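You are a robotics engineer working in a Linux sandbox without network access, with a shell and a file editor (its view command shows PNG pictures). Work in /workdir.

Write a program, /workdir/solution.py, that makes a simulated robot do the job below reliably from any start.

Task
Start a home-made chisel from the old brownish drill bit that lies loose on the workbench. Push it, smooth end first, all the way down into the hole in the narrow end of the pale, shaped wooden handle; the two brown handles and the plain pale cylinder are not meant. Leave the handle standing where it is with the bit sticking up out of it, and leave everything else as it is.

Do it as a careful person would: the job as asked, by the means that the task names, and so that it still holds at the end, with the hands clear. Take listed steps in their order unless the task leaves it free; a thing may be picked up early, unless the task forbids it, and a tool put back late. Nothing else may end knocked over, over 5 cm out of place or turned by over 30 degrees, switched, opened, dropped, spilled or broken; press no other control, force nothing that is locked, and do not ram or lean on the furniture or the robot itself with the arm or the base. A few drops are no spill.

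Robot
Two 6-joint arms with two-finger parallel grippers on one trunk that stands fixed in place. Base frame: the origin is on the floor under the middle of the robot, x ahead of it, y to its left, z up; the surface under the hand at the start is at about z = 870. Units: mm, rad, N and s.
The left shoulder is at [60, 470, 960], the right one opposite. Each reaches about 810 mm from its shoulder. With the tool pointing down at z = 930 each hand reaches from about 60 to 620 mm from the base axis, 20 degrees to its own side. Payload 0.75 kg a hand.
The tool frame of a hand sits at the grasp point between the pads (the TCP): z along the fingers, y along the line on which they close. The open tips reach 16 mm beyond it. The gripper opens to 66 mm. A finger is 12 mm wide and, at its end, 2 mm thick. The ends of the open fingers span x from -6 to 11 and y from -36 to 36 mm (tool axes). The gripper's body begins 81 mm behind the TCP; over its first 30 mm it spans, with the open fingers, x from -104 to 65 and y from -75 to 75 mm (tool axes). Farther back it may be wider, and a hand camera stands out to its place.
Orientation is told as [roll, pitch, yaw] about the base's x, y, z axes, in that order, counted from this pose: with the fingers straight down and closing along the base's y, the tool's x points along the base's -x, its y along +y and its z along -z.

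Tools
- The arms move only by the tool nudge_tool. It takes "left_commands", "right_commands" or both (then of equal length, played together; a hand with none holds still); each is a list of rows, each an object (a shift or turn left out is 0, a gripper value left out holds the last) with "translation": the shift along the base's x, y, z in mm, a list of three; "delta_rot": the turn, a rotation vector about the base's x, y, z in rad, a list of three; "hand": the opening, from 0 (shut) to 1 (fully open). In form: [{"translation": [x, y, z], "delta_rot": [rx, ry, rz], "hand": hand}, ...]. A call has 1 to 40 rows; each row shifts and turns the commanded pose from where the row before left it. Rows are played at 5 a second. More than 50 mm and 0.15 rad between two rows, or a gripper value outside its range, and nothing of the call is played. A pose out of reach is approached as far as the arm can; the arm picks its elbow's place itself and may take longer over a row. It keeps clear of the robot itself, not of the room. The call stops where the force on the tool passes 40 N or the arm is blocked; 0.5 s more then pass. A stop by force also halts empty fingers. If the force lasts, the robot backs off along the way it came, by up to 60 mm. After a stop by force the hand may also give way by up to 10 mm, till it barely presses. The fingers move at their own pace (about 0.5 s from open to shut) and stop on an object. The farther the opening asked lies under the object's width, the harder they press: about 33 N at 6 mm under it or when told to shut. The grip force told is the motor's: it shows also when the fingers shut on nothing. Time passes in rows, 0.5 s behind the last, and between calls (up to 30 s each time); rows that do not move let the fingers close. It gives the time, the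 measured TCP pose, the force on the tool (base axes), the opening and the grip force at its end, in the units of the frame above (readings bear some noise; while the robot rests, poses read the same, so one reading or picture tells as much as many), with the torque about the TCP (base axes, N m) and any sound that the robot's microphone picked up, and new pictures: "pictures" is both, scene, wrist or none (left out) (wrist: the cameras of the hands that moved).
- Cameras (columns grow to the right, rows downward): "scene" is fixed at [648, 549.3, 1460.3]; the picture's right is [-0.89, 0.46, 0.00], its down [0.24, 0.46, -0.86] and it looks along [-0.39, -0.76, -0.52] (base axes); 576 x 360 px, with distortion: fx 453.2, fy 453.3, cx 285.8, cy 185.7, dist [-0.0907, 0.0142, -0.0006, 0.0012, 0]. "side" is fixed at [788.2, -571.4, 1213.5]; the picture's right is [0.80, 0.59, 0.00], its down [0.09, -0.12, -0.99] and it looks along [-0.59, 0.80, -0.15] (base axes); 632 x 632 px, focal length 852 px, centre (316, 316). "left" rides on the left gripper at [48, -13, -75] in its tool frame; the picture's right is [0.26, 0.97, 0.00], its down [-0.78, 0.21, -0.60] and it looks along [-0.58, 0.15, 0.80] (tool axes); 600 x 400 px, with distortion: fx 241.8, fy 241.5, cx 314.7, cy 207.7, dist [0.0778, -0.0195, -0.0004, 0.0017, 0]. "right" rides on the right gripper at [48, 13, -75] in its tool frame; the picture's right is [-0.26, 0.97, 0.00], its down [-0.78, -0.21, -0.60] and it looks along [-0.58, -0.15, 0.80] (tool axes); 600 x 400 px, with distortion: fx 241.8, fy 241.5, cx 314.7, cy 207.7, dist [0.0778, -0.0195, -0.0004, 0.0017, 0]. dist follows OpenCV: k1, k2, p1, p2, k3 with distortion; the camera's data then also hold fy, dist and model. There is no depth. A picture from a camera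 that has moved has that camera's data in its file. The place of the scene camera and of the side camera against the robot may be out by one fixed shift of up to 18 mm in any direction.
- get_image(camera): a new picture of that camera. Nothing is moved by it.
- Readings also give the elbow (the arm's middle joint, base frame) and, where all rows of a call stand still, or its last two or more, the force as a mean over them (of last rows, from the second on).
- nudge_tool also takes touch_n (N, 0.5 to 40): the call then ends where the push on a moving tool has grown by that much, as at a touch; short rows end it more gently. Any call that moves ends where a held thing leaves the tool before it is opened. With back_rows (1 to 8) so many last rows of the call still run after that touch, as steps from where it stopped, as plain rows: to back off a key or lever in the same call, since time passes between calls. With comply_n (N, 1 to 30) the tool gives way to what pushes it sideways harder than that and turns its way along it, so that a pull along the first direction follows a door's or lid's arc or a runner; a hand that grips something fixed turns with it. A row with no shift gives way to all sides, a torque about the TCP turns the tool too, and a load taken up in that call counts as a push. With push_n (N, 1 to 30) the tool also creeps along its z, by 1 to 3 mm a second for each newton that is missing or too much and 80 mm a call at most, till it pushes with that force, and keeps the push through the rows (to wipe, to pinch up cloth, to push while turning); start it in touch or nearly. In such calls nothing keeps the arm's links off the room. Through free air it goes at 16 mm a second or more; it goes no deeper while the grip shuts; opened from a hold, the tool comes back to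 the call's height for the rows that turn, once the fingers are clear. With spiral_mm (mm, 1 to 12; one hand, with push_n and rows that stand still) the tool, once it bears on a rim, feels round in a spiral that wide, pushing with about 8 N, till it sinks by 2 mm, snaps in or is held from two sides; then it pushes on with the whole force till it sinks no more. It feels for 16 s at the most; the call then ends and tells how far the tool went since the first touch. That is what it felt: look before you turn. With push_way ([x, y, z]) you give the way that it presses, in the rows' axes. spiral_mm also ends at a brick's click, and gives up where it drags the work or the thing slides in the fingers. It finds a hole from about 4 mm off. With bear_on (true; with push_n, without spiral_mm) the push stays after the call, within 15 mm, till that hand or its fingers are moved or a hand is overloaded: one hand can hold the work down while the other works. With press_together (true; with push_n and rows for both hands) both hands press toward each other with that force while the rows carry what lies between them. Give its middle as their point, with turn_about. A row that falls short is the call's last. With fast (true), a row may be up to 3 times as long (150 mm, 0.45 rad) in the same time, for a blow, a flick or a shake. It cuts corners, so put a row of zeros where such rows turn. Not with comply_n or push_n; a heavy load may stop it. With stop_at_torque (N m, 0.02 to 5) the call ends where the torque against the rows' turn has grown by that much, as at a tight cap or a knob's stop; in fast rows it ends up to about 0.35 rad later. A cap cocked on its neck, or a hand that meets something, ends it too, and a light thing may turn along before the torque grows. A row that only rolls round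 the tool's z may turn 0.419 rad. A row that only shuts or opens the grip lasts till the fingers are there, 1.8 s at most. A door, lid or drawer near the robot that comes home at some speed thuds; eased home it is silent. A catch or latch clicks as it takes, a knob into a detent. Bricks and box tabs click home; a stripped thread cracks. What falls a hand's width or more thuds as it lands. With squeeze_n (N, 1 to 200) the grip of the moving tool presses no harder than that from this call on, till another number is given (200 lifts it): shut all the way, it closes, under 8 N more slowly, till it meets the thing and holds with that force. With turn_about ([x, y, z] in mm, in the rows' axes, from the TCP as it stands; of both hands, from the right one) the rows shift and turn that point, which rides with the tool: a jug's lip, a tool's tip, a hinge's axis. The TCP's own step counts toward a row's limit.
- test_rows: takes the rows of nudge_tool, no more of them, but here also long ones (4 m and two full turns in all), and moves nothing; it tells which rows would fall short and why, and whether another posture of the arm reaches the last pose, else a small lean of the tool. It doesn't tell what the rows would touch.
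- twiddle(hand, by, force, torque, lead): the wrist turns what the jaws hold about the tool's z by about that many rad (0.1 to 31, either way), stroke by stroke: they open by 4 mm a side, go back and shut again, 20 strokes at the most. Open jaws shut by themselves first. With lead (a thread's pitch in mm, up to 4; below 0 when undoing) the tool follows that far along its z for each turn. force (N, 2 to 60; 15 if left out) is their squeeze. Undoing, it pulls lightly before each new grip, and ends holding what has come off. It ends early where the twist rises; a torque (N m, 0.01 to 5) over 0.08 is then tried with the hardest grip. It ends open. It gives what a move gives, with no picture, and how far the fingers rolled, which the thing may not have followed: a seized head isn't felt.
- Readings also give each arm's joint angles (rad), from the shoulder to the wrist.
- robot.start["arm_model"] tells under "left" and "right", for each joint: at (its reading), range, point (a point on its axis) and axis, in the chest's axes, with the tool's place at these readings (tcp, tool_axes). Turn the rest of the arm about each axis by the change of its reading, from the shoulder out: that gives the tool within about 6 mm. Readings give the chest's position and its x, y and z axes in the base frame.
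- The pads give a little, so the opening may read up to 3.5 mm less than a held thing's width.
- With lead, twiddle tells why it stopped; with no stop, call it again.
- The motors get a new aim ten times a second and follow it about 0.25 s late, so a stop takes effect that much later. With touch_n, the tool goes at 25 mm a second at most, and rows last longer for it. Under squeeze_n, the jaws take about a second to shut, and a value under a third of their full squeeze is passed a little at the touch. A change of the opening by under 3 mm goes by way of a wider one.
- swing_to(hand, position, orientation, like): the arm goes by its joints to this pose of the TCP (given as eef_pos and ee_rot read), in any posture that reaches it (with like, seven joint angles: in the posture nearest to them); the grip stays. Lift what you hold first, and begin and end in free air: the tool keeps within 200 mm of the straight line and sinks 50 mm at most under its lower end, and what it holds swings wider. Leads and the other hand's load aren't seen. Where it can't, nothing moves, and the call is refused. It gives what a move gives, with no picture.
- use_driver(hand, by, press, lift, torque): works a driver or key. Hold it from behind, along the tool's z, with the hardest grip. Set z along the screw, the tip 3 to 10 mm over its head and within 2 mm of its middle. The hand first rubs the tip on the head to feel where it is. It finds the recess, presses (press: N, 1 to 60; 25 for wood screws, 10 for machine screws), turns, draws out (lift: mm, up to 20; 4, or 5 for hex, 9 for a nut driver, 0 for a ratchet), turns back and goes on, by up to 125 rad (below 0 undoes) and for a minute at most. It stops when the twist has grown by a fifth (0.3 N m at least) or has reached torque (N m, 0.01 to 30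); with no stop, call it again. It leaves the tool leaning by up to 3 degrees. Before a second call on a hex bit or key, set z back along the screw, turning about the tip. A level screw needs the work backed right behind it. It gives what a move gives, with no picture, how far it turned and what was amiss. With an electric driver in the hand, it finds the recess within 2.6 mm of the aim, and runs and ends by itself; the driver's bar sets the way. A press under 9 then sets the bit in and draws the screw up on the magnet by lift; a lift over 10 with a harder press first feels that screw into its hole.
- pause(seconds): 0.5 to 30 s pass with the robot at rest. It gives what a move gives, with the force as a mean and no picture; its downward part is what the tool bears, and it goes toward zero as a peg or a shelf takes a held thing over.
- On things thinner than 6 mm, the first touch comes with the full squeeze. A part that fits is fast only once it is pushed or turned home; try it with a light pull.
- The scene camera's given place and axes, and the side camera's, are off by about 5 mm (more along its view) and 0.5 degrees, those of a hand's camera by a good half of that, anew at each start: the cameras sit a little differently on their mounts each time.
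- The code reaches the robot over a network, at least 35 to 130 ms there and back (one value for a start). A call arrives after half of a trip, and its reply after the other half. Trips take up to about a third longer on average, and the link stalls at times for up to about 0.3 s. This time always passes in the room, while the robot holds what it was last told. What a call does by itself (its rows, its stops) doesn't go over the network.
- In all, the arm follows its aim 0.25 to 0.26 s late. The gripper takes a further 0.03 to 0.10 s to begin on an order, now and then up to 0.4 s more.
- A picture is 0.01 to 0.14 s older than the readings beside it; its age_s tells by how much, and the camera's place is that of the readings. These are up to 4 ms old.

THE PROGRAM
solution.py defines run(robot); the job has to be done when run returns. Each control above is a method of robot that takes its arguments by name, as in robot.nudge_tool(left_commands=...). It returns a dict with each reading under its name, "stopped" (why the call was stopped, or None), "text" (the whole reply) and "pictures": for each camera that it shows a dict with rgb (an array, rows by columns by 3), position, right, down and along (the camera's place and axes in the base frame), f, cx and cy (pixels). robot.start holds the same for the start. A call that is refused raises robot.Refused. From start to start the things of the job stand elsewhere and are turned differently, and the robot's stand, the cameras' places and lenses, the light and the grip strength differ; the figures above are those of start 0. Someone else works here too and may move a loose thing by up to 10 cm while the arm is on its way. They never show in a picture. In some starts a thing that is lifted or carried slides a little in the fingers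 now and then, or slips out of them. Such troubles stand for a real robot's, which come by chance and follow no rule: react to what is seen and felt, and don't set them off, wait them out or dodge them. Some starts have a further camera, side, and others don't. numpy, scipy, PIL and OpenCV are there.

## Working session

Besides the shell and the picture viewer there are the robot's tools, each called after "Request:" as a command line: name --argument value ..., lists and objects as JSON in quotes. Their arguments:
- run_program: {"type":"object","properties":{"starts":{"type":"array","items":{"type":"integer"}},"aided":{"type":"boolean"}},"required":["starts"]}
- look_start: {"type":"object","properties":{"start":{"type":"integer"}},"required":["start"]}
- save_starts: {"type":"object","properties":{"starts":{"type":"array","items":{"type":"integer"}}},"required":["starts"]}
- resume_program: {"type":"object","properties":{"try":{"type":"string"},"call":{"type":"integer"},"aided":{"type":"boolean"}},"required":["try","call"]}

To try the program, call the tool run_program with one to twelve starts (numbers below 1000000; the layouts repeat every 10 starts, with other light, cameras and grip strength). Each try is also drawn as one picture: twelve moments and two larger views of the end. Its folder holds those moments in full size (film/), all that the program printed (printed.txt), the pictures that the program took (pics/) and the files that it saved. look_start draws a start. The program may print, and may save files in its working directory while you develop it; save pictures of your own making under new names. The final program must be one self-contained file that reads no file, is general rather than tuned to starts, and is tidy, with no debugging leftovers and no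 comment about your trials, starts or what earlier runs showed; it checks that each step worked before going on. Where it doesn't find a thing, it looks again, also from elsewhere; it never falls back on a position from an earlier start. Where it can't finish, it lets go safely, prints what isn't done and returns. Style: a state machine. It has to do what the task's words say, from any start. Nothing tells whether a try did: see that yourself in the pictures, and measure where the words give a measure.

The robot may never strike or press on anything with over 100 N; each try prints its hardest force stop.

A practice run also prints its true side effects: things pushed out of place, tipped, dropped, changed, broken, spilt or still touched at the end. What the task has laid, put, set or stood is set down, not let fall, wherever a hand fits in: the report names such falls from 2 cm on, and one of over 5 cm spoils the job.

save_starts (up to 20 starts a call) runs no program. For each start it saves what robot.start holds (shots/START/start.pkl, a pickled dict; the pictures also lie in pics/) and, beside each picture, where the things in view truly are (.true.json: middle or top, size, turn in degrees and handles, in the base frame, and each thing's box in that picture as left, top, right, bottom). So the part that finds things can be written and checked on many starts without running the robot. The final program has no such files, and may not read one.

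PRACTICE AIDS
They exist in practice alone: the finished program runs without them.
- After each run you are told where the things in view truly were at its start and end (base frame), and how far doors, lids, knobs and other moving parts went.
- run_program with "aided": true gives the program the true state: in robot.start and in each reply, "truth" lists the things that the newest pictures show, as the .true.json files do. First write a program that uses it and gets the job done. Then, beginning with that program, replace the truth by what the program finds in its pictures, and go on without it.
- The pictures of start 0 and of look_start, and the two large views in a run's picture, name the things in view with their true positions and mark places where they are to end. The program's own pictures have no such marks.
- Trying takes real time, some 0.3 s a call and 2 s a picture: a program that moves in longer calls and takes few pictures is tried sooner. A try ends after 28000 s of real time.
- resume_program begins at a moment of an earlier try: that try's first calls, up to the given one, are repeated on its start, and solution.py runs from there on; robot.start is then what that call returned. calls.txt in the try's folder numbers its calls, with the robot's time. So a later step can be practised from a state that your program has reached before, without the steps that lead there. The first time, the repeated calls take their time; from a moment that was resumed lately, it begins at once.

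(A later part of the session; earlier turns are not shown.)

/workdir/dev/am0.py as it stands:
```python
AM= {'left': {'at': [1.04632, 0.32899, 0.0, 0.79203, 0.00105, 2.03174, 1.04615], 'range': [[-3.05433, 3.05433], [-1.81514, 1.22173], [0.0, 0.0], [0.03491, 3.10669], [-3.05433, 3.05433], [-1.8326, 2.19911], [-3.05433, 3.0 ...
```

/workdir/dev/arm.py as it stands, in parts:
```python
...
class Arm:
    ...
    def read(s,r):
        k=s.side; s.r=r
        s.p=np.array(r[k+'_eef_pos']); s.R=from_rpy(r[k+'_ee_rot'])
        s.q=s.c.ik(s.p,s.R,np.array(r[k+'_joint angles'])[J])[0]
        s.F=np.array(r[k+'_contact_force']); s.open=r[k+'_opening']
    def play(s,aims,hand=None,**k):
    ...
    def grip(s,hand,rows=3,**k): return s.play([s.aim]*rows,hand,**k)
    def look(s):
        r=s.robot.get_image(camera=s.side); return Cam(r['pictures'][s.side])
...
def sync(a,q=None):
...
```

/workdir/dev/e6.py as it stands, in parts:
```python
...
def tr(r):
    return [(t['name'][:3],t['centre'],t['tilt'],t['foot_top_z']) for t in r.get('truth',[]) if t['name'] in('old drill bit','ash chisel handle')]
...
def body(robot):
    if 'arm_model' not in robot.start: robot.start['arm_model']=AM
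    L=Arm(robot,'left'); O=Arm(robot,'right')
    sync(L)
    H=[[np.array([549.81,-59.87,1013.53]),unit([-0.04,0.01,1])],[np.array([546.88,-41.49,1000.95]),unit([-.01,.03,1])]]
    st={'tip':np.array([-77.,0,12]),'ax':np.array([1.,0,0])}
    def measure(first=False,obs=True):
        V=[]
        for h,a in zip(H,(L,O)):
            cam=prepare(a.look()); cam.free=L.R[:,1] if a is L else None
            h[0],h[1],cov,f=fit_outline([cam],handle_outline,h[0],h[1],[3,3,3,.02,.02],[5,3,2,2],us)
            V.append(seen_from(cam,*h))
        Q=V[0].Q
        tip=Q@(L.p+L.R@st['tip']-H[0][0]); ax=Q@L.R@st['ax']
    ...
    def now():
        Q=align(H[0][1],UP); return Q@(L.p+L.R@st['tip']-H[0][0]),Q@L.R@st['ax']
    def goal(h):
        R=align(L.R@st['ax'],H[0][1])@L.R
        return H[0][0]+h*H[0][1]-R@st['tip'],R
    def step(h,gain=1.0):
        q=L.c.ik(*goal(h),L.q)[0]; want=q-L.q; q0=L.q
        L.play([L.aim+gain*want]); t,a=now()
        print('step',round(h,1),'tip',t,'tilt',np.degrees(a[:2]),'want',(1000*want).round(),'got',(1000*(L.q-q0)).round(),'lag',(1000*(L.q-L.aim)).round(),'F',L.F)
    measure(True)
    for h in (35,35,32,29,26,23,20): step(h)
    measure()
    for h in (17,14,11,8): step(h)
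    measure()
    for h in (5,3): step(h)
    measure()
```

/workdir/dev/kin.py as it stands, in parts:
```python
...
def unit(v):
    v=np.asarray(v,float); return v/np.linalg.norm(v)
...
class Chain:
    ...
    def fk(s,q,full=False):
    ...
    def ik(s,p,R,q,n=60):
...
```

Request:
resume_program --try "006_start0" --call 41 --aided true

```text
start 0: the program ran to its end; ended at 83 s after 22 calls; force stops 0; side effects: bit held is still touched; bit held does not stay where it was left; picture: runs/008_start0/film.png
truly, at the start (base frame, mm): old drill bit middle [371.0, 70.0, 874.0], turned -27.0 degrees; ash chisel handle bore top [555.0, -50.0, 970.0], turned -90.0 degrees; cherry chisel handle middle [560.0, -130.0, 940.0], turned -90.0 degrees; walnut chisel handle middle [560.0, 30.0, 940.0], turned -90.0 degrees; ash chisel handle middle [555.0, -50.0, 940.0], turned -90.0 degrees; brass ferrule middle [545.0, 120.0, 877.0], turned -90.0 degrees; copper ferrule middle [540.0, 170.0, 877.0], turned -90.0 degrees; right eye shield middle [670.0, 115.0, 1099.0], turned to -0.0 degrees (shut 0.0, open 70.0); boring jig thumbscrew middle [581.0, -310.0, 1004.0], turned to 0.0 degrees (shut 0.0, open 900.0); thick drill bit middle [565.0, 288.0, 939.0], turned 124.0 degrees; medium drill bit middle [565.0, 330.0, 936.0], turned 93.0 degrees; boring jig shoe middle [637.0, -310.0, 1004.0], slid to 0.0 (shut 0.0, open 5.0)
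truly, at the end (base frame, mm): old drill bit middle [554.0, -51.0, 1070.0], turned -76.0 degrees; ash chisel handle bore top [555.0, -50.0, 970.0], turned -90.0 degrees; cherry chisel handle middle [560.0, -130.0, 940.0], turned -90.0 degrees; ash chisel handle middle [555.0, -50.0, 940.0], turned -90.0 degrees; walnut chisel handle middle [560.0, 30.0, 940.0], turned -90.0 degrees; spare handle blank middle [670.0, -50.0, 940.0], turned -90.0 degrees; right eye shield middle [670.0, 115.0, 1099.0], turned to -0.0 degrees (shut 0.0, open 70.0); boring jig thumbscrew middle [581.0, -310.0, 1004.0], turned to 0.0 degrees (shut 0.0, open 900.0); boring jig shoe middle [637.0, -310.0, 1004.0], slid to 0.0 (shut 0.0, open 5.0); foam wax pad middle [680.0, -135.0, 883.0]; brass ferrule middle [545.0, 120.0, 877.0], turned -90.0 degrees; lid middle [810.0, -145.0, 1080.0], turned -90.0 degrees; copper ferrule middle [540.0, 170.0, 877.0], turned -90.0 degrees; water bottle middle [810.0, -145.0, 976.0], turned -90.0 degrees; drill press chuck middle [660.0, -310.0, 1293.0], turned to 0.0 degrees (shut 0.0, open 360.0); thick drill bit middle [565.0, 288.0, 939.0], turned 124.0 degrees
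truly, parts that move: right eye shield turns from 0 (shut) to 70 (open) degrees: -0 at the start, -0 to -0 on the way, -0 at the end; boring jig thumbscrew turns from 0 (shut) to 900 (open) degrees: 0 at the start, 0 to 0 on the way, 0 at the end; boring jig shoe slides from 0 (shut) to 5 (open) mm: 0 at the start, 0 to 0 on the way, 0 at the end; drill press chuck turns from 0 (shut) to 360 (open) degrees: 0 at the start, 0 to 0 on the way, 0 at the end; grinding wheels turns from 0 (shut) to 360 (open) degrees: 0 at the start, 0 to 0 on the way, 0 at the end; drill press feed lever turns from 0 (shut) to 130 (open) degrees: -0 at the start, -0 to -0 on the way, -0 at the end
 8.  20.] lag [-3. 38. -4.  7. -5. -6.] F [ 12.7 -15.9   0.3]
step 26 tip [-0.6  -0.2  26.59] tilt [0.12 0.07] want [ -0.   2.  17. -10.   1.  11.] got [ 1.  1. 16. -4.  2.  7.] lag [ -2.  37.  -5.  13.  -4. -11.] F [ 11.9 -15.7   1.6]
step 23 tip [-0.58 -0.58 26.16] tilt [-0.07  0.34] want [ -1.   4.   7. -19.   2.  20.] got [ -0.  -1.   6. -19.  -0.  22.] lag [-2. 33. -5. 14. -6. -9.] F [  8.2 -10.7   1. ]
step 20 tip [-0.72 -0.34 24.92] tilt [-0.23  0.38] want [ -1.   6.   8. -16.   1.  15.] got [ -1.  -2.  10. -20.  -1.  20.] lag [-1. 25. -3.  9. -8. -4.] F [  7.6 -11.1   2.7]
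   seen tip [-0.46 -0.28 24.06] tilt [0.22 0.87] pred [-1.13  0.11 24.24] in tool [-76.34  -0.98  18.33] H [ 550.06  -60.09 1014.17] [-2.06  0.39] [ 547.39  -40.54 1000.36] [-0.48  1.73] [('old', [555.0, -50.0, 1091.0], 90, [1034.0, 1148.0]), ('ash', [555.0, -50.0, 940.0], 0, [870.0, 1010.0])]
step 17 tip [ 1.23  1.63 24.06] tilt [-0.49  0.42] want [  1.   9.   6. -17.   4.   6.] got [  0.   2.   2. -16.  11.   4.] lag [-1. 18. -7. 10. -1. -6.] F [ 6.2 -6.9  4.2]
step 14 tip [-0.24  1.05 21.33] tilt [-0.28  0.27] want [ 3. 13.  3. -4.  4.  9.] got [3. 1. 4. 1. 2. 1.] lag [ -2.   7.  -7.  15.  -2. -14.] F [ 2.5 -2.4  4.8]
step 11 tip [-0.34 -0.4  10.17] tilt [0.16 0.05] want [  0.  14.   5. -18.   3.  23.] got [  0.  15.   5. -16.   2.  23.] lag [ -1.   8.  -7.  17.  -3. -14.] F [ 2.9 -2.8  5.4]
step 8 tip [-1.17 -0.48  6.36] tilt [0.29 0.03] want [ -1.   1.   6. -16.   2.  16.] got [ -0.   1.  10. -15.  -1.  18.] lag [ -1.   7.  -3.  19.  -6. -11.] F [ 3.5 -3.3  6.1]
   seen tip [-0.17 -0.25  6.02] tilt [0.06 0.02] pred [-0.82 -0.17  5.99] in tool [-76.27  -1.19  18.95] H [ 549.67  -60.38 1014.53] [-1.82  0.22] [ 547.45  -40.37 1000.24] [-0.46  1.77] [('old', [555.0, -50.0, 1073.0], 90, [1016.0, 1130.0]), ('ash', [555.0, -50.0, 940.0], 0, [870.0, 1010.0])]
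step 5 tip [-0.18 -0.63  4.72] tilt [ 0.03 -0.01] want [-0.  0.  3. -7.  1.  7.] got [-0.  2.  2. -7. -1.  7.] lag [ -1.   8.  -4.  19.  -9. -12.] F [ 2.8 -3.7  5.3]
step 3 tip [-0.39 -0.93  3.19] tilt [-0.15  0.05] want [ -1.  -0.   7. -12.   1.  13.] got [  1.   1.   6. -17.   3.  17.] lag [ 1.  9. -5. 15. -7. -8.] F [ 2.7 -3.6  5.3]
   seen tip [-0.41 -0.95  3.41] tilt [-0.12  0.01] pred [ 0.04 -1.01  3.25] in tool [-76.13  -1.06  18.51] H [ 549.25  -60.31 1014.45] [-1.86  0.37] [ 547.44  -40.34 1000.12] [-0.45  1.83] [('old', [554.0, -51.0, 1070.0], 90, [1013.0, 1127.0]), ('ash', [555.0, -50.0, 940.0], 0, [870.0, 1010.0])]
```

```bash
cd /workdir; cat runs/008_start0/printed.txt; cat runs/008_start0/calls.txt | tail -3
```

```text
   seen tip [10.86  6.48 28.79] tilt [-1.43  0.66] pred [ 5.38  7.91 28.2 ] in tool [-76.2   -1.05  17.54] H [ 549.73  -60.03 1013.47] [-2.19  1.27] [ 547.    -40.81 1000.41] [-0.55  1.65] [('old', [565.0, -42.0, 1095.0], 92, [1038.0, 1153.0]), ('ash', [555.0, -50.0, 940.0], 0, [870.0, 1010.0])]
step 35 tip [ 0.66  1.59 25.93] tilt [ 0.5  -0.51] want [  22.   -3.  -34.  122.    7. -123.] got [  18.    1.  -20.  113.    2. -110.] lag [-2. 29. 18. -8. -3. 12.] F [-6.4 12.4 -4.6]
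step 35 tip [-0.01  0.42 30.14] tilt [ 0.45 -0.61] want [  3.  -5. -12.   8.   3. -12.] got [  2.  -1. -13.  22.  -1. -28.] lag [-3. 34. 18.  6. -6. -5.] F [-3.4  8.2 -4.1]
step 32 tip [ 0.91 -1.06 33.3 ] tilt [-0.16  0.11] want [  1.  -3.   8. -30.   3.  34.] got [ -1.  -1.   1. -31.  -2.  33.] lag [ -5.  36.  11.   5. -11.  -5.] F [ 0.9  2.3 -3.5]
step 29 tip [ 0.89 -1.46 34.62] tilt [-0.4   0.65] want [ -0.  -2.  16. -16.   2.  21.] got [  2.  -0.   1. -14.   8.  20.] lag [-3. 38. -4.  7. -5. -6.] F [ 12.7 -15.9   0.3]
step 26 tip [-0.6  -0.2  26.59] tilt [0.12 0.07] want [ -0.   2.  17. -10.   1.  11.] got [ 1.  1. 16. -4.  2.  7.] lag [ -2.  37.  -5.  13.  -4. -11.] F [ 11.9 -15.7   1.6]
step 23 tip [-0.58 -0.58 26.16] tilt [-0.07  0.34] want [ -1.   4.   7. -19.   2.  20.] got [ -0.  -1.   6. -19.  -0.  22.] lag [-2. 33. -5. 14. -6. -9.] F [  8.2 -10.7   1. ]
step 20 tip [-0.72 -0.34 24.92] tilt [-0.23  0.38] want [ -1.   6.   8. -16.   1.  15.] got [ -1.  -2.  10. -20.  -1.  20.] lag [-1. 25. -3.  9. -8. -4.] F [  7.6 -11.1   2.7]
   seen tip [-0.46 -0.28 24.06] tilt [0.22 0.87] pred [-1.13  0.11 24.24] in tool [-76.34  -0.98  18.33] H [ 550.06  -60.09 1014.17] [-2.06  0.39] [ 547.39  -40.54 1000.36] [-0.48  1.73] [('old', [555.0, -50.0, 1091.0], 90, [1034.0, 1148.0]), ('ash', [555.0, -50.0, 940.0], 0, [870.0, 1010.0])]
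step 17 tip [ 1.23  1.63 24.06] tilt [-0.49  0.42] want [  1.   9.   6. -17.   4.   6.] got [  0.   2.   2. -16.  11.   4.] lag [-1. 18. -7. 10. -1. -6.] F [ 6.2 -6.9  4.2]
step 14 tip [-0.24  1.05 21.33] tilt [-0.28  0.27] want [ 3. 13.  3. -4.  4.  9.] got [3. 1. 4. 1. 2. 1.] lag [ -2.   7.  -7.  15.  -2. -14.] F [ 2.5 -2.4  4.8]
step 11 tip [-0.34 -0.4  10.17] tilt [0.16 0.05] want [  0.  14.   5. -18.   3.  23.] got [  0.  15.   5. -16.   2.  23.] lag [ -1.   8.  -7.  17.  -3. -14.] F [ 2.9 -2.8  5.4]
step 8 tip [-1.17 -0.48  6.36] tilt [0.29 0.03] want [ -1.   1.   6. -16.   2.  16.] got [ -0.   1.  10. -15.  -1.  18.] lag [ -1.   7.  -3.  19.  -6. -11.] F [ 3.5 -3.3  6.1]
   seen tip [-0.17 -0.25  6.02] tilt [0.06 0.02] pred [-0.82 -0.17  5.99] in tool [-76.27  -1.19  18.95] H [ 549.67  -60.38 1014.53] [-1.82  0.22] [ 547.45  -40.37 1000.24] [-0.46  1.77] [('old', [555.0, -50.0, 1073.0], 90, [1016.0, 1130.0]), ('ash', [555.0, -50.0, 940.0], 0, [870.0, 1010.0])]
step 5 tip [-0.18 -0.63  4.72] tilt [ 0.03 -0.01] want [-0.  0.  3. -7.  1.  7.] got [-0.  2.  2. -7. -1.  7.] lag [ -1.   8.  -4.  19.  -9. -12.] F [ 2.8 -3.7  5.3]
step 3 tip [-0.39 -0.93  3.19] tilt [-0.15  0.05] want [ -1.  -0.   7. -12.   1.  13.] got [  1.   1.   6. -17.   3.  17.] lag [ 1.  9. -5. 15. -7. -8.] F [ 2.7 -3.6  5.3]
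   seen tip [-0.41 -0.95  3.41] tilt [-0.12  0.01] pred [ 0.04 -1.01  3.25] in tool [-76.13  -1.06  18.51] H [ 549.25  -60.31 1014.45] [-1.86  0.37] [ 547.44  -40.34 1000.12] [-0.45  1.83] [('old', [554.0, -51.0, 1070.0], 90, [1013.0, 1127.0]), ('ash', [555.0, -50.0, 940.0], 0, [870.0, 1010.0])]
61 83.1 s nudge_tool
62 83.2 s get_image
63 83.4 s get_image
```

```bash
cd /workdir/dev; python3 - <<'EOF'
s=open('e6.py').read()
s=s.replace("H=[[np.array([549.81,-59.87,1013.53]),unit([-0.04,0.01,1])],[np.array([546.88,-41.49,1000.95]),unit([-.01,.03,1])]]","H=[[np.array([549.25,-60.31,1014.45]),unit([-0.032,0.006,1])],[np.array([547.44,-40.34,1000.12]),unit([-.008,.032,1])]]")
s=s.replace("np.array([-77.,0,12])","np.array([-76.1,-1.06,18.5])").replace("sync(L)","L.aim=L.q-np.array([1,9,-5,15,-7,-8])/1000")
s=s[:s.index("    measure(True)")]+'''    measure(True)
    for h in np.arange(0,-50,-3.):
        step(h); r=robot.get_image(camera='right'); print('    ',tr(r))
        if now()[0][2]-h>6: break
    a=L.q-np.array([0,25,5,0,0,0])/1000
    L.play([a,a]); print('eased',now(),L.F); r=robot.get_image(camera='right'); print('    ',tr(r))
    L.grip(0.35); r=robot.get_image(camera='right'); print('open',tr(r))
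    L.play([L.c.ik(L.c.fk(L.aim)[0]-k*L.R[:,2]+[0,0,k/4],L.c.fk(L.aim)[1],L.aim)[0] for k in (10,20,35,50)]); r=robot.get_image(camera='right'); print('back',tr(r)); L.look()
'''
open('e7.py','w').write(s)
EOF
cat kin.py rec.py am0.py bitfind.py handlefind.py fit.py arm.py e7.py > ../solution.py
```

```text
(no output)
```

Request:
resume_program --try "008_start0" --call 63 --aided true

```text
start 0: the program ran to its end; ended at 91 s after 15 calls; force stops 0; side effects: none; picture: runs/009_start0/film.png
truly, at the start (base frame, mm): old drill bit middle [371.0, 70.0, 874.0], turned -27.0 degrees; ash chisel handle bore top [555.0, -50.0, 970.0], turned -90.0 degrees; cherry chisel handle middle [560.0, -130.0, 940.0], turned -90.0 degrees; walnut chisel handle middle [560.0, 30.0, 940.0], turned -90.0 degrees; ash chisel handle middle [555.0, -50.0, 940.0], turned -90.0 degrees; brass ferrule middle [545.0, 120.0, 877.0], turned -90.0 degrees; copper ferrule middle [540.0, 170.0, 877.0], turned -90.0 degrees; right eye shield middle [670.0, 115.0, 1099.0], turned to -0.0 degrees (shut 0.0, open 70.0); boring jig thumbscrew middle [581.0, -310.0, 1004.0], turned to 0.0 degrees (shut 0.0, open 900.0); thick drill bit middle [565.0, 288.0, 939.0], turned 124.0 degrees; medium drill bit middle [565.0, 330.0, 936.0], turned 93.0 degrees; boring jig shoe middle [637.0, -310.0, 1004.0], slid to 0.0 (shut 0.0, open 5.0)
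truly, at the end (base frame, mm): old drill bit middle [556.0, -49.0, 1025.0], turned 37.0 degrees; ash chisel handle bore top [555.0, -50.0, 970.0], turned -90.0 degrees; cherry chisel handle middle [560.0, -130.0, 940.0], turned -90.0 degrees; ash chisel handle middle [555.0, -50.0, 940.0], turned -90.0 degrees; walnut chisel handle middle [560.0, 30.0, 940.0], turned -90.0 degrees; spare handle blank middle [670.0, -50.0, 940.0], turned -90.0 degrees; boring jig thumbscrew middle [581.0, -310.0, 1004.0], turned to 0.0 degrees (shut 0.0, open 900.0); right eye shield middle [670.0, 115.0, 1099.0], turned to -0.0 degrees (shut 0.0, open 70.0); boring jig shoe middle [637.0, -310.0, 1004.0], slid to 0.0 (shut 0.0, open 5.0); foam wax pad middle [680.0, -135.0, 883.0]; brass ferrule middle [545.0, 120.0, 877.0], turned -90.0 degrees; copper ferrule middle [540.0, 170.0, 877.0], turned -90.0 degrees; lid middle [810.0, -145.0, 1080.0], turned -90.0 degrees; water bottle middle [810.0, -145.0, 976.0], turned -90.0 degrees; drill press chuck middle [660.0, -310.0, 1293.0], turned to 0.0 degrees (shut 0.0, open 360.0); thick drill bit middle [565.0, 288.0, 939.0], turned 124.0 degrees
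truly, parts that move: right eye shield turns from 0 (shut) to 70 (open) degrees: -0 at the start, -0 to -0 on the way, -0 at the end; boring jig thumbscrew turns from 0 (shut) to 900 (open) degrees: 0 at the start, 0 to 0 on the way, 0 at the end; boring jig shoe slides from 0 (shut) to 5 (open) mm: 0 at the start, 0 to 0 on the way, 0 at the end; drill press chuck turns from 0 (shut) to 360 (open) degrees: 0 at the start, 0 to 0 on the way, 0 at the end; grinding wheels turns from 0 (shut) to 360 (open) degrees: 0 at the start, 0 to 0 on the way, 0 at the end; drill press feed lever turns from 0 (shut) to 130 (open) degrees: -0 at the start, -0 to -0 on the way, -0 at the end
   seen tip [-0.48 -1.02  3.35] tilt [-0.    0.07] pred [-0.62 -1.2   2.82] in tool [-75.57  -1.28  18.52] H [ 549.32  -60.14 1014.68] [-1.86  0.33] [547.67 -40.34 999.94] [-0.43  1.8 ] [('old', [554.0, -51.0, 1070.0], 90, [1013.0, 1127.0]), ('ash', [555.0, -50.0, 940.0], 0, [870.0, 1010.0])]
step 0.0 tip [-1.21 -0.96  0.08] tilt [-0.01  0.07] want [ -2.   1.   9. -15.   1.  17.] got [ -0.  -1.  12. -21.  -1.  23.] lag [ 2.  7. -2. 10. -9. -2.] F [ 3.1 -4.3  5.7]
     [('old', [554.0, -51.0, 1067.0], 90, [1010.0, 1124.0]), ('ash', [555.0, -50.0, 940.0], 0, [870.0, 1010.0])]
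step -3.0 tip [-0.62 -0.44  0.01] tilt [-0.23 -0.04] want [ -3.   3.   5. -13.  -0.  13.] got [ -1.  -1.   3. -10.  -0.   6.] lag [ 4.  4. -4. 12. -9. -9.] F [ 1.9 -3.7  6.8]
     [('old', [554.0, -50.0, 1067.0], 90, [1010.0, 1124.0]), ('ash', [555.0, -50.0, 940.0], 0, [870.0, 1010.0])]
step -6.0 tip [ 0.35 -0.22  0.12] tilt [-0.66  0.1 ] want [ -2.   6.   8. -16.   1.  23.] got [ -1.   1.   4. -21.   4.  19.] lag [  5.  -1.  -8.   7.  -6. -13.] F [ 3.1 -5.6  9. ]
     [('old', [555.0, -50.0, 1067.0], 91, [1010.0, 1124.0]), ('ash', [556.0, -50.0, 940.0], 1, [870.0, 1010.0])]
eased (array([ 0.35,  0.81, -3.02]), array([-0., -0.,  1.])) [-2.6  4.7 -1.9]
     [('old', [555.0, -49.0, 1064.0], 90, [1007.0, 1121.0]), ('ash', [555.0, -50.0, 940.0], 0, [870.0, 1010.0])]
open [('old', [556.0, -49.0, 1025.0], 90, [968.0, 1082.0]), ('ash', [555.0, -50.0, 940.0], 0, [870.0, 1010.0])]
back [('old', [556.0, -49.0, 1025.0], 90, [968.0, 1082.0]), ('ash', [555.0, -50.0, 940.0], 0, [870.0, 1010.0])]
```

```bash
cd /workdir; cat runs/009_start0/printed.txt | sed 's/want.*lag/lag/'
```

```text
   seen tip [-0.48 -1.02  3.35] tilt [-0.    0.07] pred [-0.62 -1.2   2.82] in tool [-75.57  -1.28  18.52] H [ 549.32  -60.14 1014.68] [-1.86  0.33] [547.67 -40.34 999.94] [-0.43  1.8 ] [('old', [554.0, -51.0, 1070.0], 90, [1013.0, 1127.0]), ('ash', [555.0, -50.0, 940.0], 0, [870.0, 1010.0])]
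step 0.0 tip [-1.21 -0.96  0.08] tilt [-0.01  0.07] lag [ 2.  7. -2. 10. -9. -2.] F [ 3.1 -4.3  5.7]
     [('old', [554.0, -51.0, 1067.0], 90, [1010.0, 1124.0]), ('ash', [555.0, -50.0, 940.0], 0, [870.0, 1010.0])]
step -3.0 tip [-0.62 -0.44  0.01] tilt [-0.23 -0.04] lag [ 4.  4. -4. 12. -9. -9.] F [ 1.9 -3.7  6.8]
     [('old', [554.0, -50.0, 1067.0], 90, [1010.0, 1124.0]), ('ash', [555.0, -50.0, 940.0], 0, [870.0, 1010.0])]
step -6.0 tip [ 0.35 -0.22  0.12] tilt [-0.66  0.1 ] lag [  5.  -1.  -8.   7.  -6. -13.] F [ 3.1 -5.6  9. ]
     [('old', [555.0, -50.0, 1067.0], 91, [1010.0, 1124.0]), ('ash', [556.0, -50.0, 940.0], 1, [870.0, 1010.0])]
eased (array([ 0.35,  0.81, -3.02]), array([-0., -0.,  1.])) [-2.6  4.7 -1.9]
     [('old', [555.0, -49.0, 1064.0], 90, [1007.0, 1121.0]), ('ash', [555.0, -50.0, 940.0], 0, [870.0, 1010.0])]
open [('old', [556.0, -49.0, 1025.0], 90, [968.0, 1082.0]), ('ash', [555.0, -50.0, 940.0], 0, [870.0, 1010.0])]
back [('old', [556.0, -49.0, 1025.0], 90, [968.0, 1082.0]), ('ash', [555.0, -50.0, 940.0], 0, [870.0, 1010.0])]
```

```bash
cd /workdir/dev; cat ../runs/007_start0/printed.txt | cut -c1-170 | head -50
cat > e8.py <<'EOF'
def run(robot):
    if 'arm_model' not in robot.start: robot.start['arm_model']=AM
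    L=Arm(robot,'left')
    sync(L); a0=L.aim.copy(); q0=np.array(L.r['left_joint angles'])[J]; tip=np.array([-77.,0,15]); t0=L.p+L.R@tip
    def show(t):
        print(t,'cmd',(1000*(L.aim-a0)).round().astype(int),'q',(1000*(L.q-q0)).round(1),'lag',(1000*(L.q-L.aim)).round().astype(int),'tip',(L.p+L.R@tip-t0).round(1))
    show('sync')
    for j,d,n in ((4,3,8),(0,1,8),(2,-4,6),(1,-5,8),(5,4,6),(3,4,6)):
        for k in [1]*n+[-1]*(2*n if j!=2 and j!=1 else n+2):
            a=L.aim.copy(); a[j]+=k*d/1000; L.play([a]); show(f'j{j}')
EOF
cat kin.py rec.py am0.py arm.py e8.py > ../solution.py
```

```text
['stopped', 'text', 'time', 'left_eef_pos', 'left_ee_rot', 'left_contact_force', 'left_ft_torque', 'left_opening', 'left_finger_force', 'left_joint angles', 'left_elbow',
sync cmd [0 0 0 0 0 0] lag [ 2 25  3  2  1 -3] p [ 542.8  -46.  1118.7] tau [ 0.2  0.1  0.2 -0.   0.1 -0.1]
same cmd [0 0 0 0 0 0] lag [ 2 25  3  2  1 -3] p [ 542.8  -46.  1118.6] tau [ 0.1  0.1  0.1 -0.1  0.1 -0.1]
same cmd [0 0 0 0 0 0] lag [ 2 25  3  2  1 -3] p [ 542.8  -46.  1118.6] tau [-0.5  0.7  0.5  0.   0.2 -0.1]
same cmd [0 0 0 0 0 0] lag [ 0 25  3  2  1 -3] p [ 542.9  -46.  1118.5] tau [-0.4  0.1  0.1 -0.1  0.2 -0.1]
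same cmd [0 0 0 0 0 0] lag [ 0 25  3  2  1 -3] p [ 542.9  -46.  1118.5] tau [-0.2  0.2  0.1 -0.   0.1 -0.1]
same cmd [0 0 0 0 0 0] lag [ 0 25  3  2  1 -3] p [ 542.9  -46.  1118.4] tau [ 0.3 -0.1  0.  -0.1  0.1 -0. ]
tiny cmd [0 0 0 0 0 0] lag [ 0 25  3  3  1 -3] p [ 542.9  -46.  1118.4] tau [ 0.4 -0.  -0.  -0.1  0.  -0. ]
tiny cmd [0 0 0 0 0 0] lag [ 0 25  3  3  1 -3] p [ 542.9  -46.  1118.4] tau [-0.3  0.3  0.3  0.   0.2 -0. ]
tiny cmd [0 0 0 0 0 0] lag [ 0 25  3  3  1 -3] p [ 542.9  -46.  1118.3] tau [-0.1  0.3  0.2  0.   0.1 -0. ]
tiny cmd [0 0 0 0 0 0] lag [ 0 25  3  3  1 -2] p [ 542.9  -46.  1118.3] tau [ 0.3  0.8  0.5  0.1 -0.1 -0. ]
tiny cmd [ 0  0  0  0  0 -1] lag [ 0 25  3  3  1 -2] p [ 542.9  -46.  1118.3] tau [-0.4 -0.   0.  -0.1  0.2 -0.1]
z cmd [  0  -1  -5  10  -2 -11] lag [ 0 26  7 -1  3  1] p [ 543.1  -45.7 1117.8] tau [-0.   0.1  1.   0.1  0.6 -0.1]
z cmd [  0  -2 -10  19  -3 -23] lag [ 0 27 11 -1  4  1] p [ 543.2  -45.8 1117.1] tau [-1.2 -0.1  1.9  0.4  1.4 -0. ]
z cmd [  0  -3 -15  29  -5 -34] lag [ 0 28 16 -5  5  5] p [ 543.2  -45.9 1116.8] tau [-0.9  0.9  2.9  0.6  1.4 -0.1]
z cmd [  0  -4 -20  39  -6 -46] lag [ 0 28 14  0  4 -1] p [ 543.5  -45.7 1118.8] tau [-1.6  0.8  2.9  0.6  1.6 -0. ]
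z cmd [  0  -5 -25  49  -7 -57] lag [ 0 29 18 -4  6  3] p [ 543.6  -45.6 1118.7] tau [-1.3  1.7  2.8  0.6  1.2  0. ]
z cmd [  0  -5 -31  59  -9 -69] lag [ 0 30 17 -2  5  1] p [ 543.6  -45.9 1120. ] tau [-1.2  2.1  3.2  0.7  1.2 -0. ]
z cmd [  0  -6 -36  70 -10 -81] lag [ 0 31 18 -3  4  3] p [ 543.7  -46.2 1121.7] tau [-0.6  1.6  2.8  0.6  1.1 -0. ]
z cmd [  0  -7 -42  80 -11 -93] lag [ 0 32 14 -2  4  1] p [ 543.9  -46.4 1124.6] tau [-1.   1.5  2.8  0.6  1.3 -0.1]
z cmd [   0   -7  -47   91  -12 -105] lag [ 0 32 15 -4  6  2] p [ 544.   -46.5 1126.6] tau [-0.7  1.2  2.8  0.5  1.3 -0.1]
z cmd [   0   -8  -53  101  -14 -117] lag [ 0 33 21 -8  7  7] p [ 544.   -46.4 1126.5] tau [-0.4  1.8  2.6  0.5  0.9 -0.1]
z cmd [   0   -9  -59  112  -15 -130] lag [ 0 33 21 -8  6  8] p [ 544.2  -46.5 1126.9] tau [-1.4  2.2  3.2  0.6  1.3 -0.1]
z cmd [   0   -8  -53  101  -14 -117] lag [ 0 33 16  3  5 -2] p [ 544.1  -46.5 1128. ] tau [-0.3  1.4  1.7  0.5  0.6  0.1]
z cmd [   0   -7  -47   91  -12 -105] lag [ 0 32  8  2  4 -3] p [ 544.1  -46.8 1129.1] tau [ 0.8  1.7  0.4  0.2 -0.5  0.1]
z cmd [  0  -7 -42  80 -11 -93] lag [ 0 32  4  3  2 -3] p [ 543.9  -46.9 1130. ] tau [ 1.   1.2 -0.6 -0.1 -0.9  0.1]
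z cmd [  0  -6 -36  70 -10 -81] lag [ 0 29 -1 12  1 -9] p [ 543.8  -47.  1130.2] tau [ 0.1  0.5  0.   0.  -0.3  0. ]
z cmd [  0  -5 -31  59  -9 -69] lag [  0  28  -7  13   0 -13] p [ 543.9  -47.  1130.8] tau [ 0.8  0.2 -1.3 -0.2 -0.9  0.1]
z cmd [  0  -5 -25  49  -7 -57] lag [  0  27 -10  13  -1 -11] p [ 543.7  -47.2 1130.7] tau [ 1.3  0.  -1.8 -0.3 -1.4  0.1]
z cmd [  0  -4 -20  39  -6 -46] lag [  0  28 -10  13  -3  -9] p [ 543.5  -47.1 1129.6] tau [ 1.  -0.3 -2.  -0.4 -1.3  0.1]
z cmd [  0  -3 -15  29  -5 -34] lag [  0  28 -10  14  -2 -11] p [ 543.3  -47.  1127.8] tau [ 1.1 -0.2 -1.8 -0.3 -1.3  0.1]
z cmd [  0  -2 -10  19  -3 -23] lag [ 0 27 -3  6 -3 -3] p [ 543.1  -47.  1123.8] tau [ 1.2 -0.1 -1.7 -0.3 -1.3  0.1]
z cmd [  0  -1  -5  10  -2 -11] lag [  0  26  -7  11  -4 -10] p [ 543.  -47. 1124.] tau [ 1.  -0.6 -1.8 -0.3 -1.1  0.1]
z cmd [0 0 0 0 0 0] lag [ 0 25 -2  9 -2 -5] p [ 542.6  -46.5 1120.7] tau [ 1.   0.3 -1.7 -0.3 -1.3  0.1]
z cmd [  0   1   5 -10   2  11] lag [ 0 24 -5  9 -3 -5] p [ 542.5  -46.6 1120.5] tau [ 1.6 -0.9 -2.3 -0.5 -1.3  0.1]
z cmd [  0   2  10 -19   3  22] lag [ 0 22 -5  8 -3 -6] p [ 542.6  -46.3 1119.6] tau [ 1.  -1.6 -2.7 -0.5 -1.1  0.1]
z cmd [  0   3  14 -28   5  33] lag [ 0 21 -7  9 -2 -5] p [ 542.6  -45.9 1118.5] tau [ 0.5 -1.1 -2.2 -0.4 -0.9  0. ]
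z cmd [  0   5  19 -37   7  44] lag [ 0 20 -7 13 -4 -9] p [ 542.5  -46.  1118. ] tau [-0.  -1.8 -1.8 -0.3 -0.4  0.1]
z cmd [  0   6  24 -47   9  54] lag [  0  19 -10  13  -3 -12] p [ 542.5  -46.  1117.9] tau [ 0.6 -1.5 -2.  -0.4 -0.7  0.1]
z cmd [  0   7  28 -55  10  65] lag [  0  18  -9  13  -3 -11] p [ 542.5  -45.9 1116.2] tau [ 0.7 -2.1 -2.4 -0.5 -0.7  0.1]
z cmd [  0   8  32 -64  12  75] lag [ 0 16 -7 10 -4 -7] p [ 542.2  -45.3 1114.1] tau [ 0.4 -2.5 -2.6 -0.5 -0.5  0. ]
z cmd [  0  10  37 -73  14  85] lag [  0  15  -6  12  -4 -10] p [ 542.1  -45.2 1112.2] tau [ 0.4 -1.6 -2.3 -0.4 -0.7  0.1]
z cmd [  0  11  41 -82  16  96] lag [  0  13 -10  11  -4 -10] p [ 542.   -45.3 1112.7] tau [ 0.8 -2.8 -2.6 -0.5 -0.5  0.1]
z cmd [  0  13  45 -90  18 106] lag [ 0 13 -6 12 -3 -8] p [ 541.9  -44.9 1109.8] tau [ 0.5 -2.4 -2.5 -0.5 -0.6  0.1]
z cmd [  0  14  49 -99  20 116] lag [  0  12 -10  13  -3 -10] p [ 541.9  -44.9 1109.8] tau [-0.4 -3.2 -2.5 -0.4 -0.   0.1]
hold cmd [  0  14  49 -99  20 116] lag [  0  12  -8  13  -3 -10] p [ 542.   -44.7 1108.8] tau [-0.3 -3.2 -2.2 -0.4  0.1  0.1]
hold cmd [  0  14  49 -99  20 116] lag [  0  14  -7  13  -3 -10] p [ 542.   -44.7 1108.1] tau [ 0.1 -3.  -1.8 -0.3  0.1  0.1]
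hold cmd [  0  14  49 -99  20 116] lag [  0  14  -7  13  -3 -10] p [ 542.   -44.7 1107.5] tau [-0.1 -3.2 -1.8 -0.3  0.2  0.1]
```

Request:
resume_program --try "006_start0" --call 41

```text
start 0: the program ran to its end; ended at 169 s after 117 calls; force stops 0; side effects: bit held is still touched; picture: runs/010_start0/film.png
truly, at the start (base frame, mm): old drill bit middle [371.0, 70.0, 874.0], turned -27.0 degrees; ash chisel handle bore top [555.0, -50.0, 970.0], turned -90.0 degrees; cherry chisel handle middle [560.0, -130.0, 940.0], turned -90.0 degrees; walnut chisel handle middle [560.0, 30.0, 940.0], turned -90.0 degrees; ash chisel handle middle [555.0, -50.0, 940.0], turned -90.0 degrees; brass ferrule middle [545.0, 120.0, 877.0], turned -90.0 degrees; copper ferrule middle [540.0, 170.0, 877.0], turned -90.0 degrees; right eye shield middle [670.0, 115.0, 1099.0], turned to -0.0 degrees (shut 0.0, open 70.0); boring jig thumbscrew middle [581.0, -310.0, 1004.0], turned to 0.0 degrees (shut 0.0, open 900.0); thick drill bit middle [565.0, 288.0, 939.0], turned 124.0 degrees; medium drill bit middle [565.0, 330.0, 936.0], turned 93.0 degrees; boring jig shoe middle [637.0, -310.0, 1004.0], slid to 0.0 (shut 0.0, open 5.0)
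truly, at the end (base frame, mm): old drill bit middle [567.0, -42.0, 1090.0], turned 32.0 degrees; ash chisel handle bore top [555.0, -50.0, 970.0], turned -90.0 degrees; cherry chisel handle middle [560.0, -130.0, 940.0], turned -90.0 degrees; ash chisel handle middle [555.0, -50.0, 940.0], turned -90.0 degrees; right eye shield middle [670.0, 115.0, 1099.0], turned to -0.0 degrees (shut 0.0, open 70.0); walnut chisel handle middle [560.0, 30.0, 940.0], turned -90.0 degrees; spare handle blank middle [670.0, -50.0, 940.0], turned -90.0 degrees; boring jig thumbscrew middle [581.0, -310.0, 1004.0], turned to 0.0 degrees (shut 0.0, open 900.0); boring jig shoe middle [637.0, -310.0, 1004.0], slid to 0.0 (shut 0.0, open 5.0); foam wax pad middle [680.0, -135.0, 883.0]; lid middle [810.0, -145.0, 1080.0], turned -90.0 degrees; brass ferrule middle [545.0, 120.0, 877.0], turned -90.0 degrees; copper ferrule middle [540.0, 170.0, 877.0], turned -90.0 degrees; water bottle middle [810.0, -145.0, 976.0], turned -90.0 degrees; drill press chuck middle [660.0, -310.0, 1293.0], turned to 0.0 degrees (shut 0.0, open 360.0); grinding wheels middle [760.0, 250.0, 1020.0], turned to 0.0 degrees (shut 0.0, open 360.0)
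truly, parts that move: right eye shield turns from 0 (shut) to 70 (open) degrees: -0 at the start, -0 to -0 on the way, -0 at the end; boring jig thumbscrew turns from 0 (shut) to 900 (open) degrees: 0 at the start, 0 to 0 on the way, 0 at the end; boring jig shoe slides from 0 (shut) to 5 (open) mm: 0 at the start, 0 to 0 on the way, 0 at the end; drill press chuck turns from 0 (shut) to 360 (open) degrees: 0 at the start, 0 to 0 on the way, 0 at the end; grinding wheels turns from 0 (shut) to 360 (open) degrees: 0 at the start, 0 to 0 on the way, 0 at the end
 -8  10   8   0 -24 -16] q [-11.1  -2.6  11.4  15.8 -24.7 -23.8] lag [ -1  12   6  19   0 -13] tip [ 1.8  3.3 -6.5]
j5 cmd [ -8  10   8   0 -24 -20] q [-10.3  -2.4  10.1  -2.3 -27.4 -12.9] lag [ 0 12  5  1 -2  2] tip [ 1.7  1.8 -4.4]
j5 cmd [ -8  10   8   0 -24 -24] q [-10.2  -1.9  10.2  -5.2 -26.9 -10.4] lag [ 0 13  5 -2 -2  9] tip [ 1.8  1.7 -4.5]
j3 cmd [ -8  10   8   4 -24 -24] q [-10.8  -2.2  11.6 -12.  -28.5  -6.7] lag [ -1  12   6 -12  -3  12] tip [ 2.   1.7 -4.4]
j3 cmd [ -8  10   8   8 -24 -24] q [-10.8  -1.9  12.6  12.2 -24.9 -25.6] lag [-1 13  7  8  0 -6] tip [ 1.8  3.4 -7.2]
j3 cmd [ -8  10   8  12 -24 -24] q [-10.6  -2.   13.7  10.  -24.4 -20.7] lag [ 0 13  8  2  1 -2] tip [ 1.7  3.2 -7.4]
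j3 cmd [ -8  10   8  16 -24 -24] q [-10.8  -1.7  13.3  12.6 -25.  -21.6] lag [-1 13  8  0  0 -3] tip [ 1.6  3.2 -7.7]
j3 cmd [ -8  10   8  20 -24 -24] q [-10.6  -2.   13.6  14.8 -25.2 -22.1] lag [ 0 13  8 -2  0 -3] tip [ 1.4  3.1 -8. ]
j3 cmd [ -8  10   8  24 -24 -24] q [-10.2  -1.9  13.3  18.1 -24.2 -14.5] lag [ 0 13  8 -2  1  5] tip [ 0.9  2.4 -8.2]
j3 cmd [ -8  10   8  20 -24 -24] q [-10.7  -1.8  14.3  15.  -25.3 -16. ] lag [ 0 13  9 -1  0  3] tip [ 1.1  2.7 -8.5]
j3 cmd [ -8  10   8  16 -24 -24] q [-10.7  -0.8  14.3  12.8 -26.  -13.6] lag [ 0 14  9  0 -1  6] tip [ 1.1  2.4 -9. ]
j3 cmd [ -8  10   8  12 -24 -24] q [-10.8  -0.6  13.9   2.9 -25.6  -9.6] lag [-1 14  8 -6  0 10] tip [ 1.6  2.4 -7.9]
j3 cmd [ -8  10   8   8 -24 -24] q [-10.1   0.4  13.    3.9 -22.9 -10.7] lag [ 0 15  8 -1  2  8] tip [ 1.7  2.4 -8.1]
j3 cmd [ -8  10   8   4 -24 -24] q [-10.2   0.1  13.5  13.1 -24.4 -26.4] lag [ 0 15  8 13  1 -7] tip [ 1.6  3.2 -9.2]
j3 cmd [ -8  10   8   0 -24 -24] q [-10.5  -0.5  13.2  16.1 -26.1 -36.4] lag [  0  14   8  20  -1 -17] tip [ 1.7  3.7 -9. ]
j3 cmd [ -8  10   8  -4 -24 -24] q [-10.2   0.4  11.5  15.  -24.6 -35.6] lag [  0  15   6  23   1 -17] tip [ 1.9  3.6 -8.6]
j3 cmd [ -8  10   8  -8 -24 -24] q [-10.3   0.1  12.1  14.1 -25.6 -35.9] lag [  0  15   7  26   0 -17] tip [ 1.9  3.5 -8.6]
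j3 cmd [ -8  10   8 -12 -24 -24] q [-10.3   0.5  10.8  -3.  -24.1 -24.7] lag [ 0 15  5 13  1 -6] tip [ 2.6  3.1 -6.5]
j3 cmd [ -8  10   8 -16 -24 -24] q [-10.7  -0.1  12.3 -11.8 -25.2 -19.5] lag [ 0 15  7  8  0  0] tip [ 2.8  3.1 -6. ]
j3 cmd [ -8  10   8 -20 -24 -24] q [-10.    1.5  10.6 -20.3 -23.2 -18.7] lag [ 0 16  5  3  2  0] tip [ 3.3  2.9 -5.3]
j3 cmd [ -8  10   8 -24 -24 -24] q [-10.    1.7  11.  -20.5 -23.1 -17.2] lag [ 0 16  6  7  2  2] tip [ 3.2  2.8 -5.6]
```

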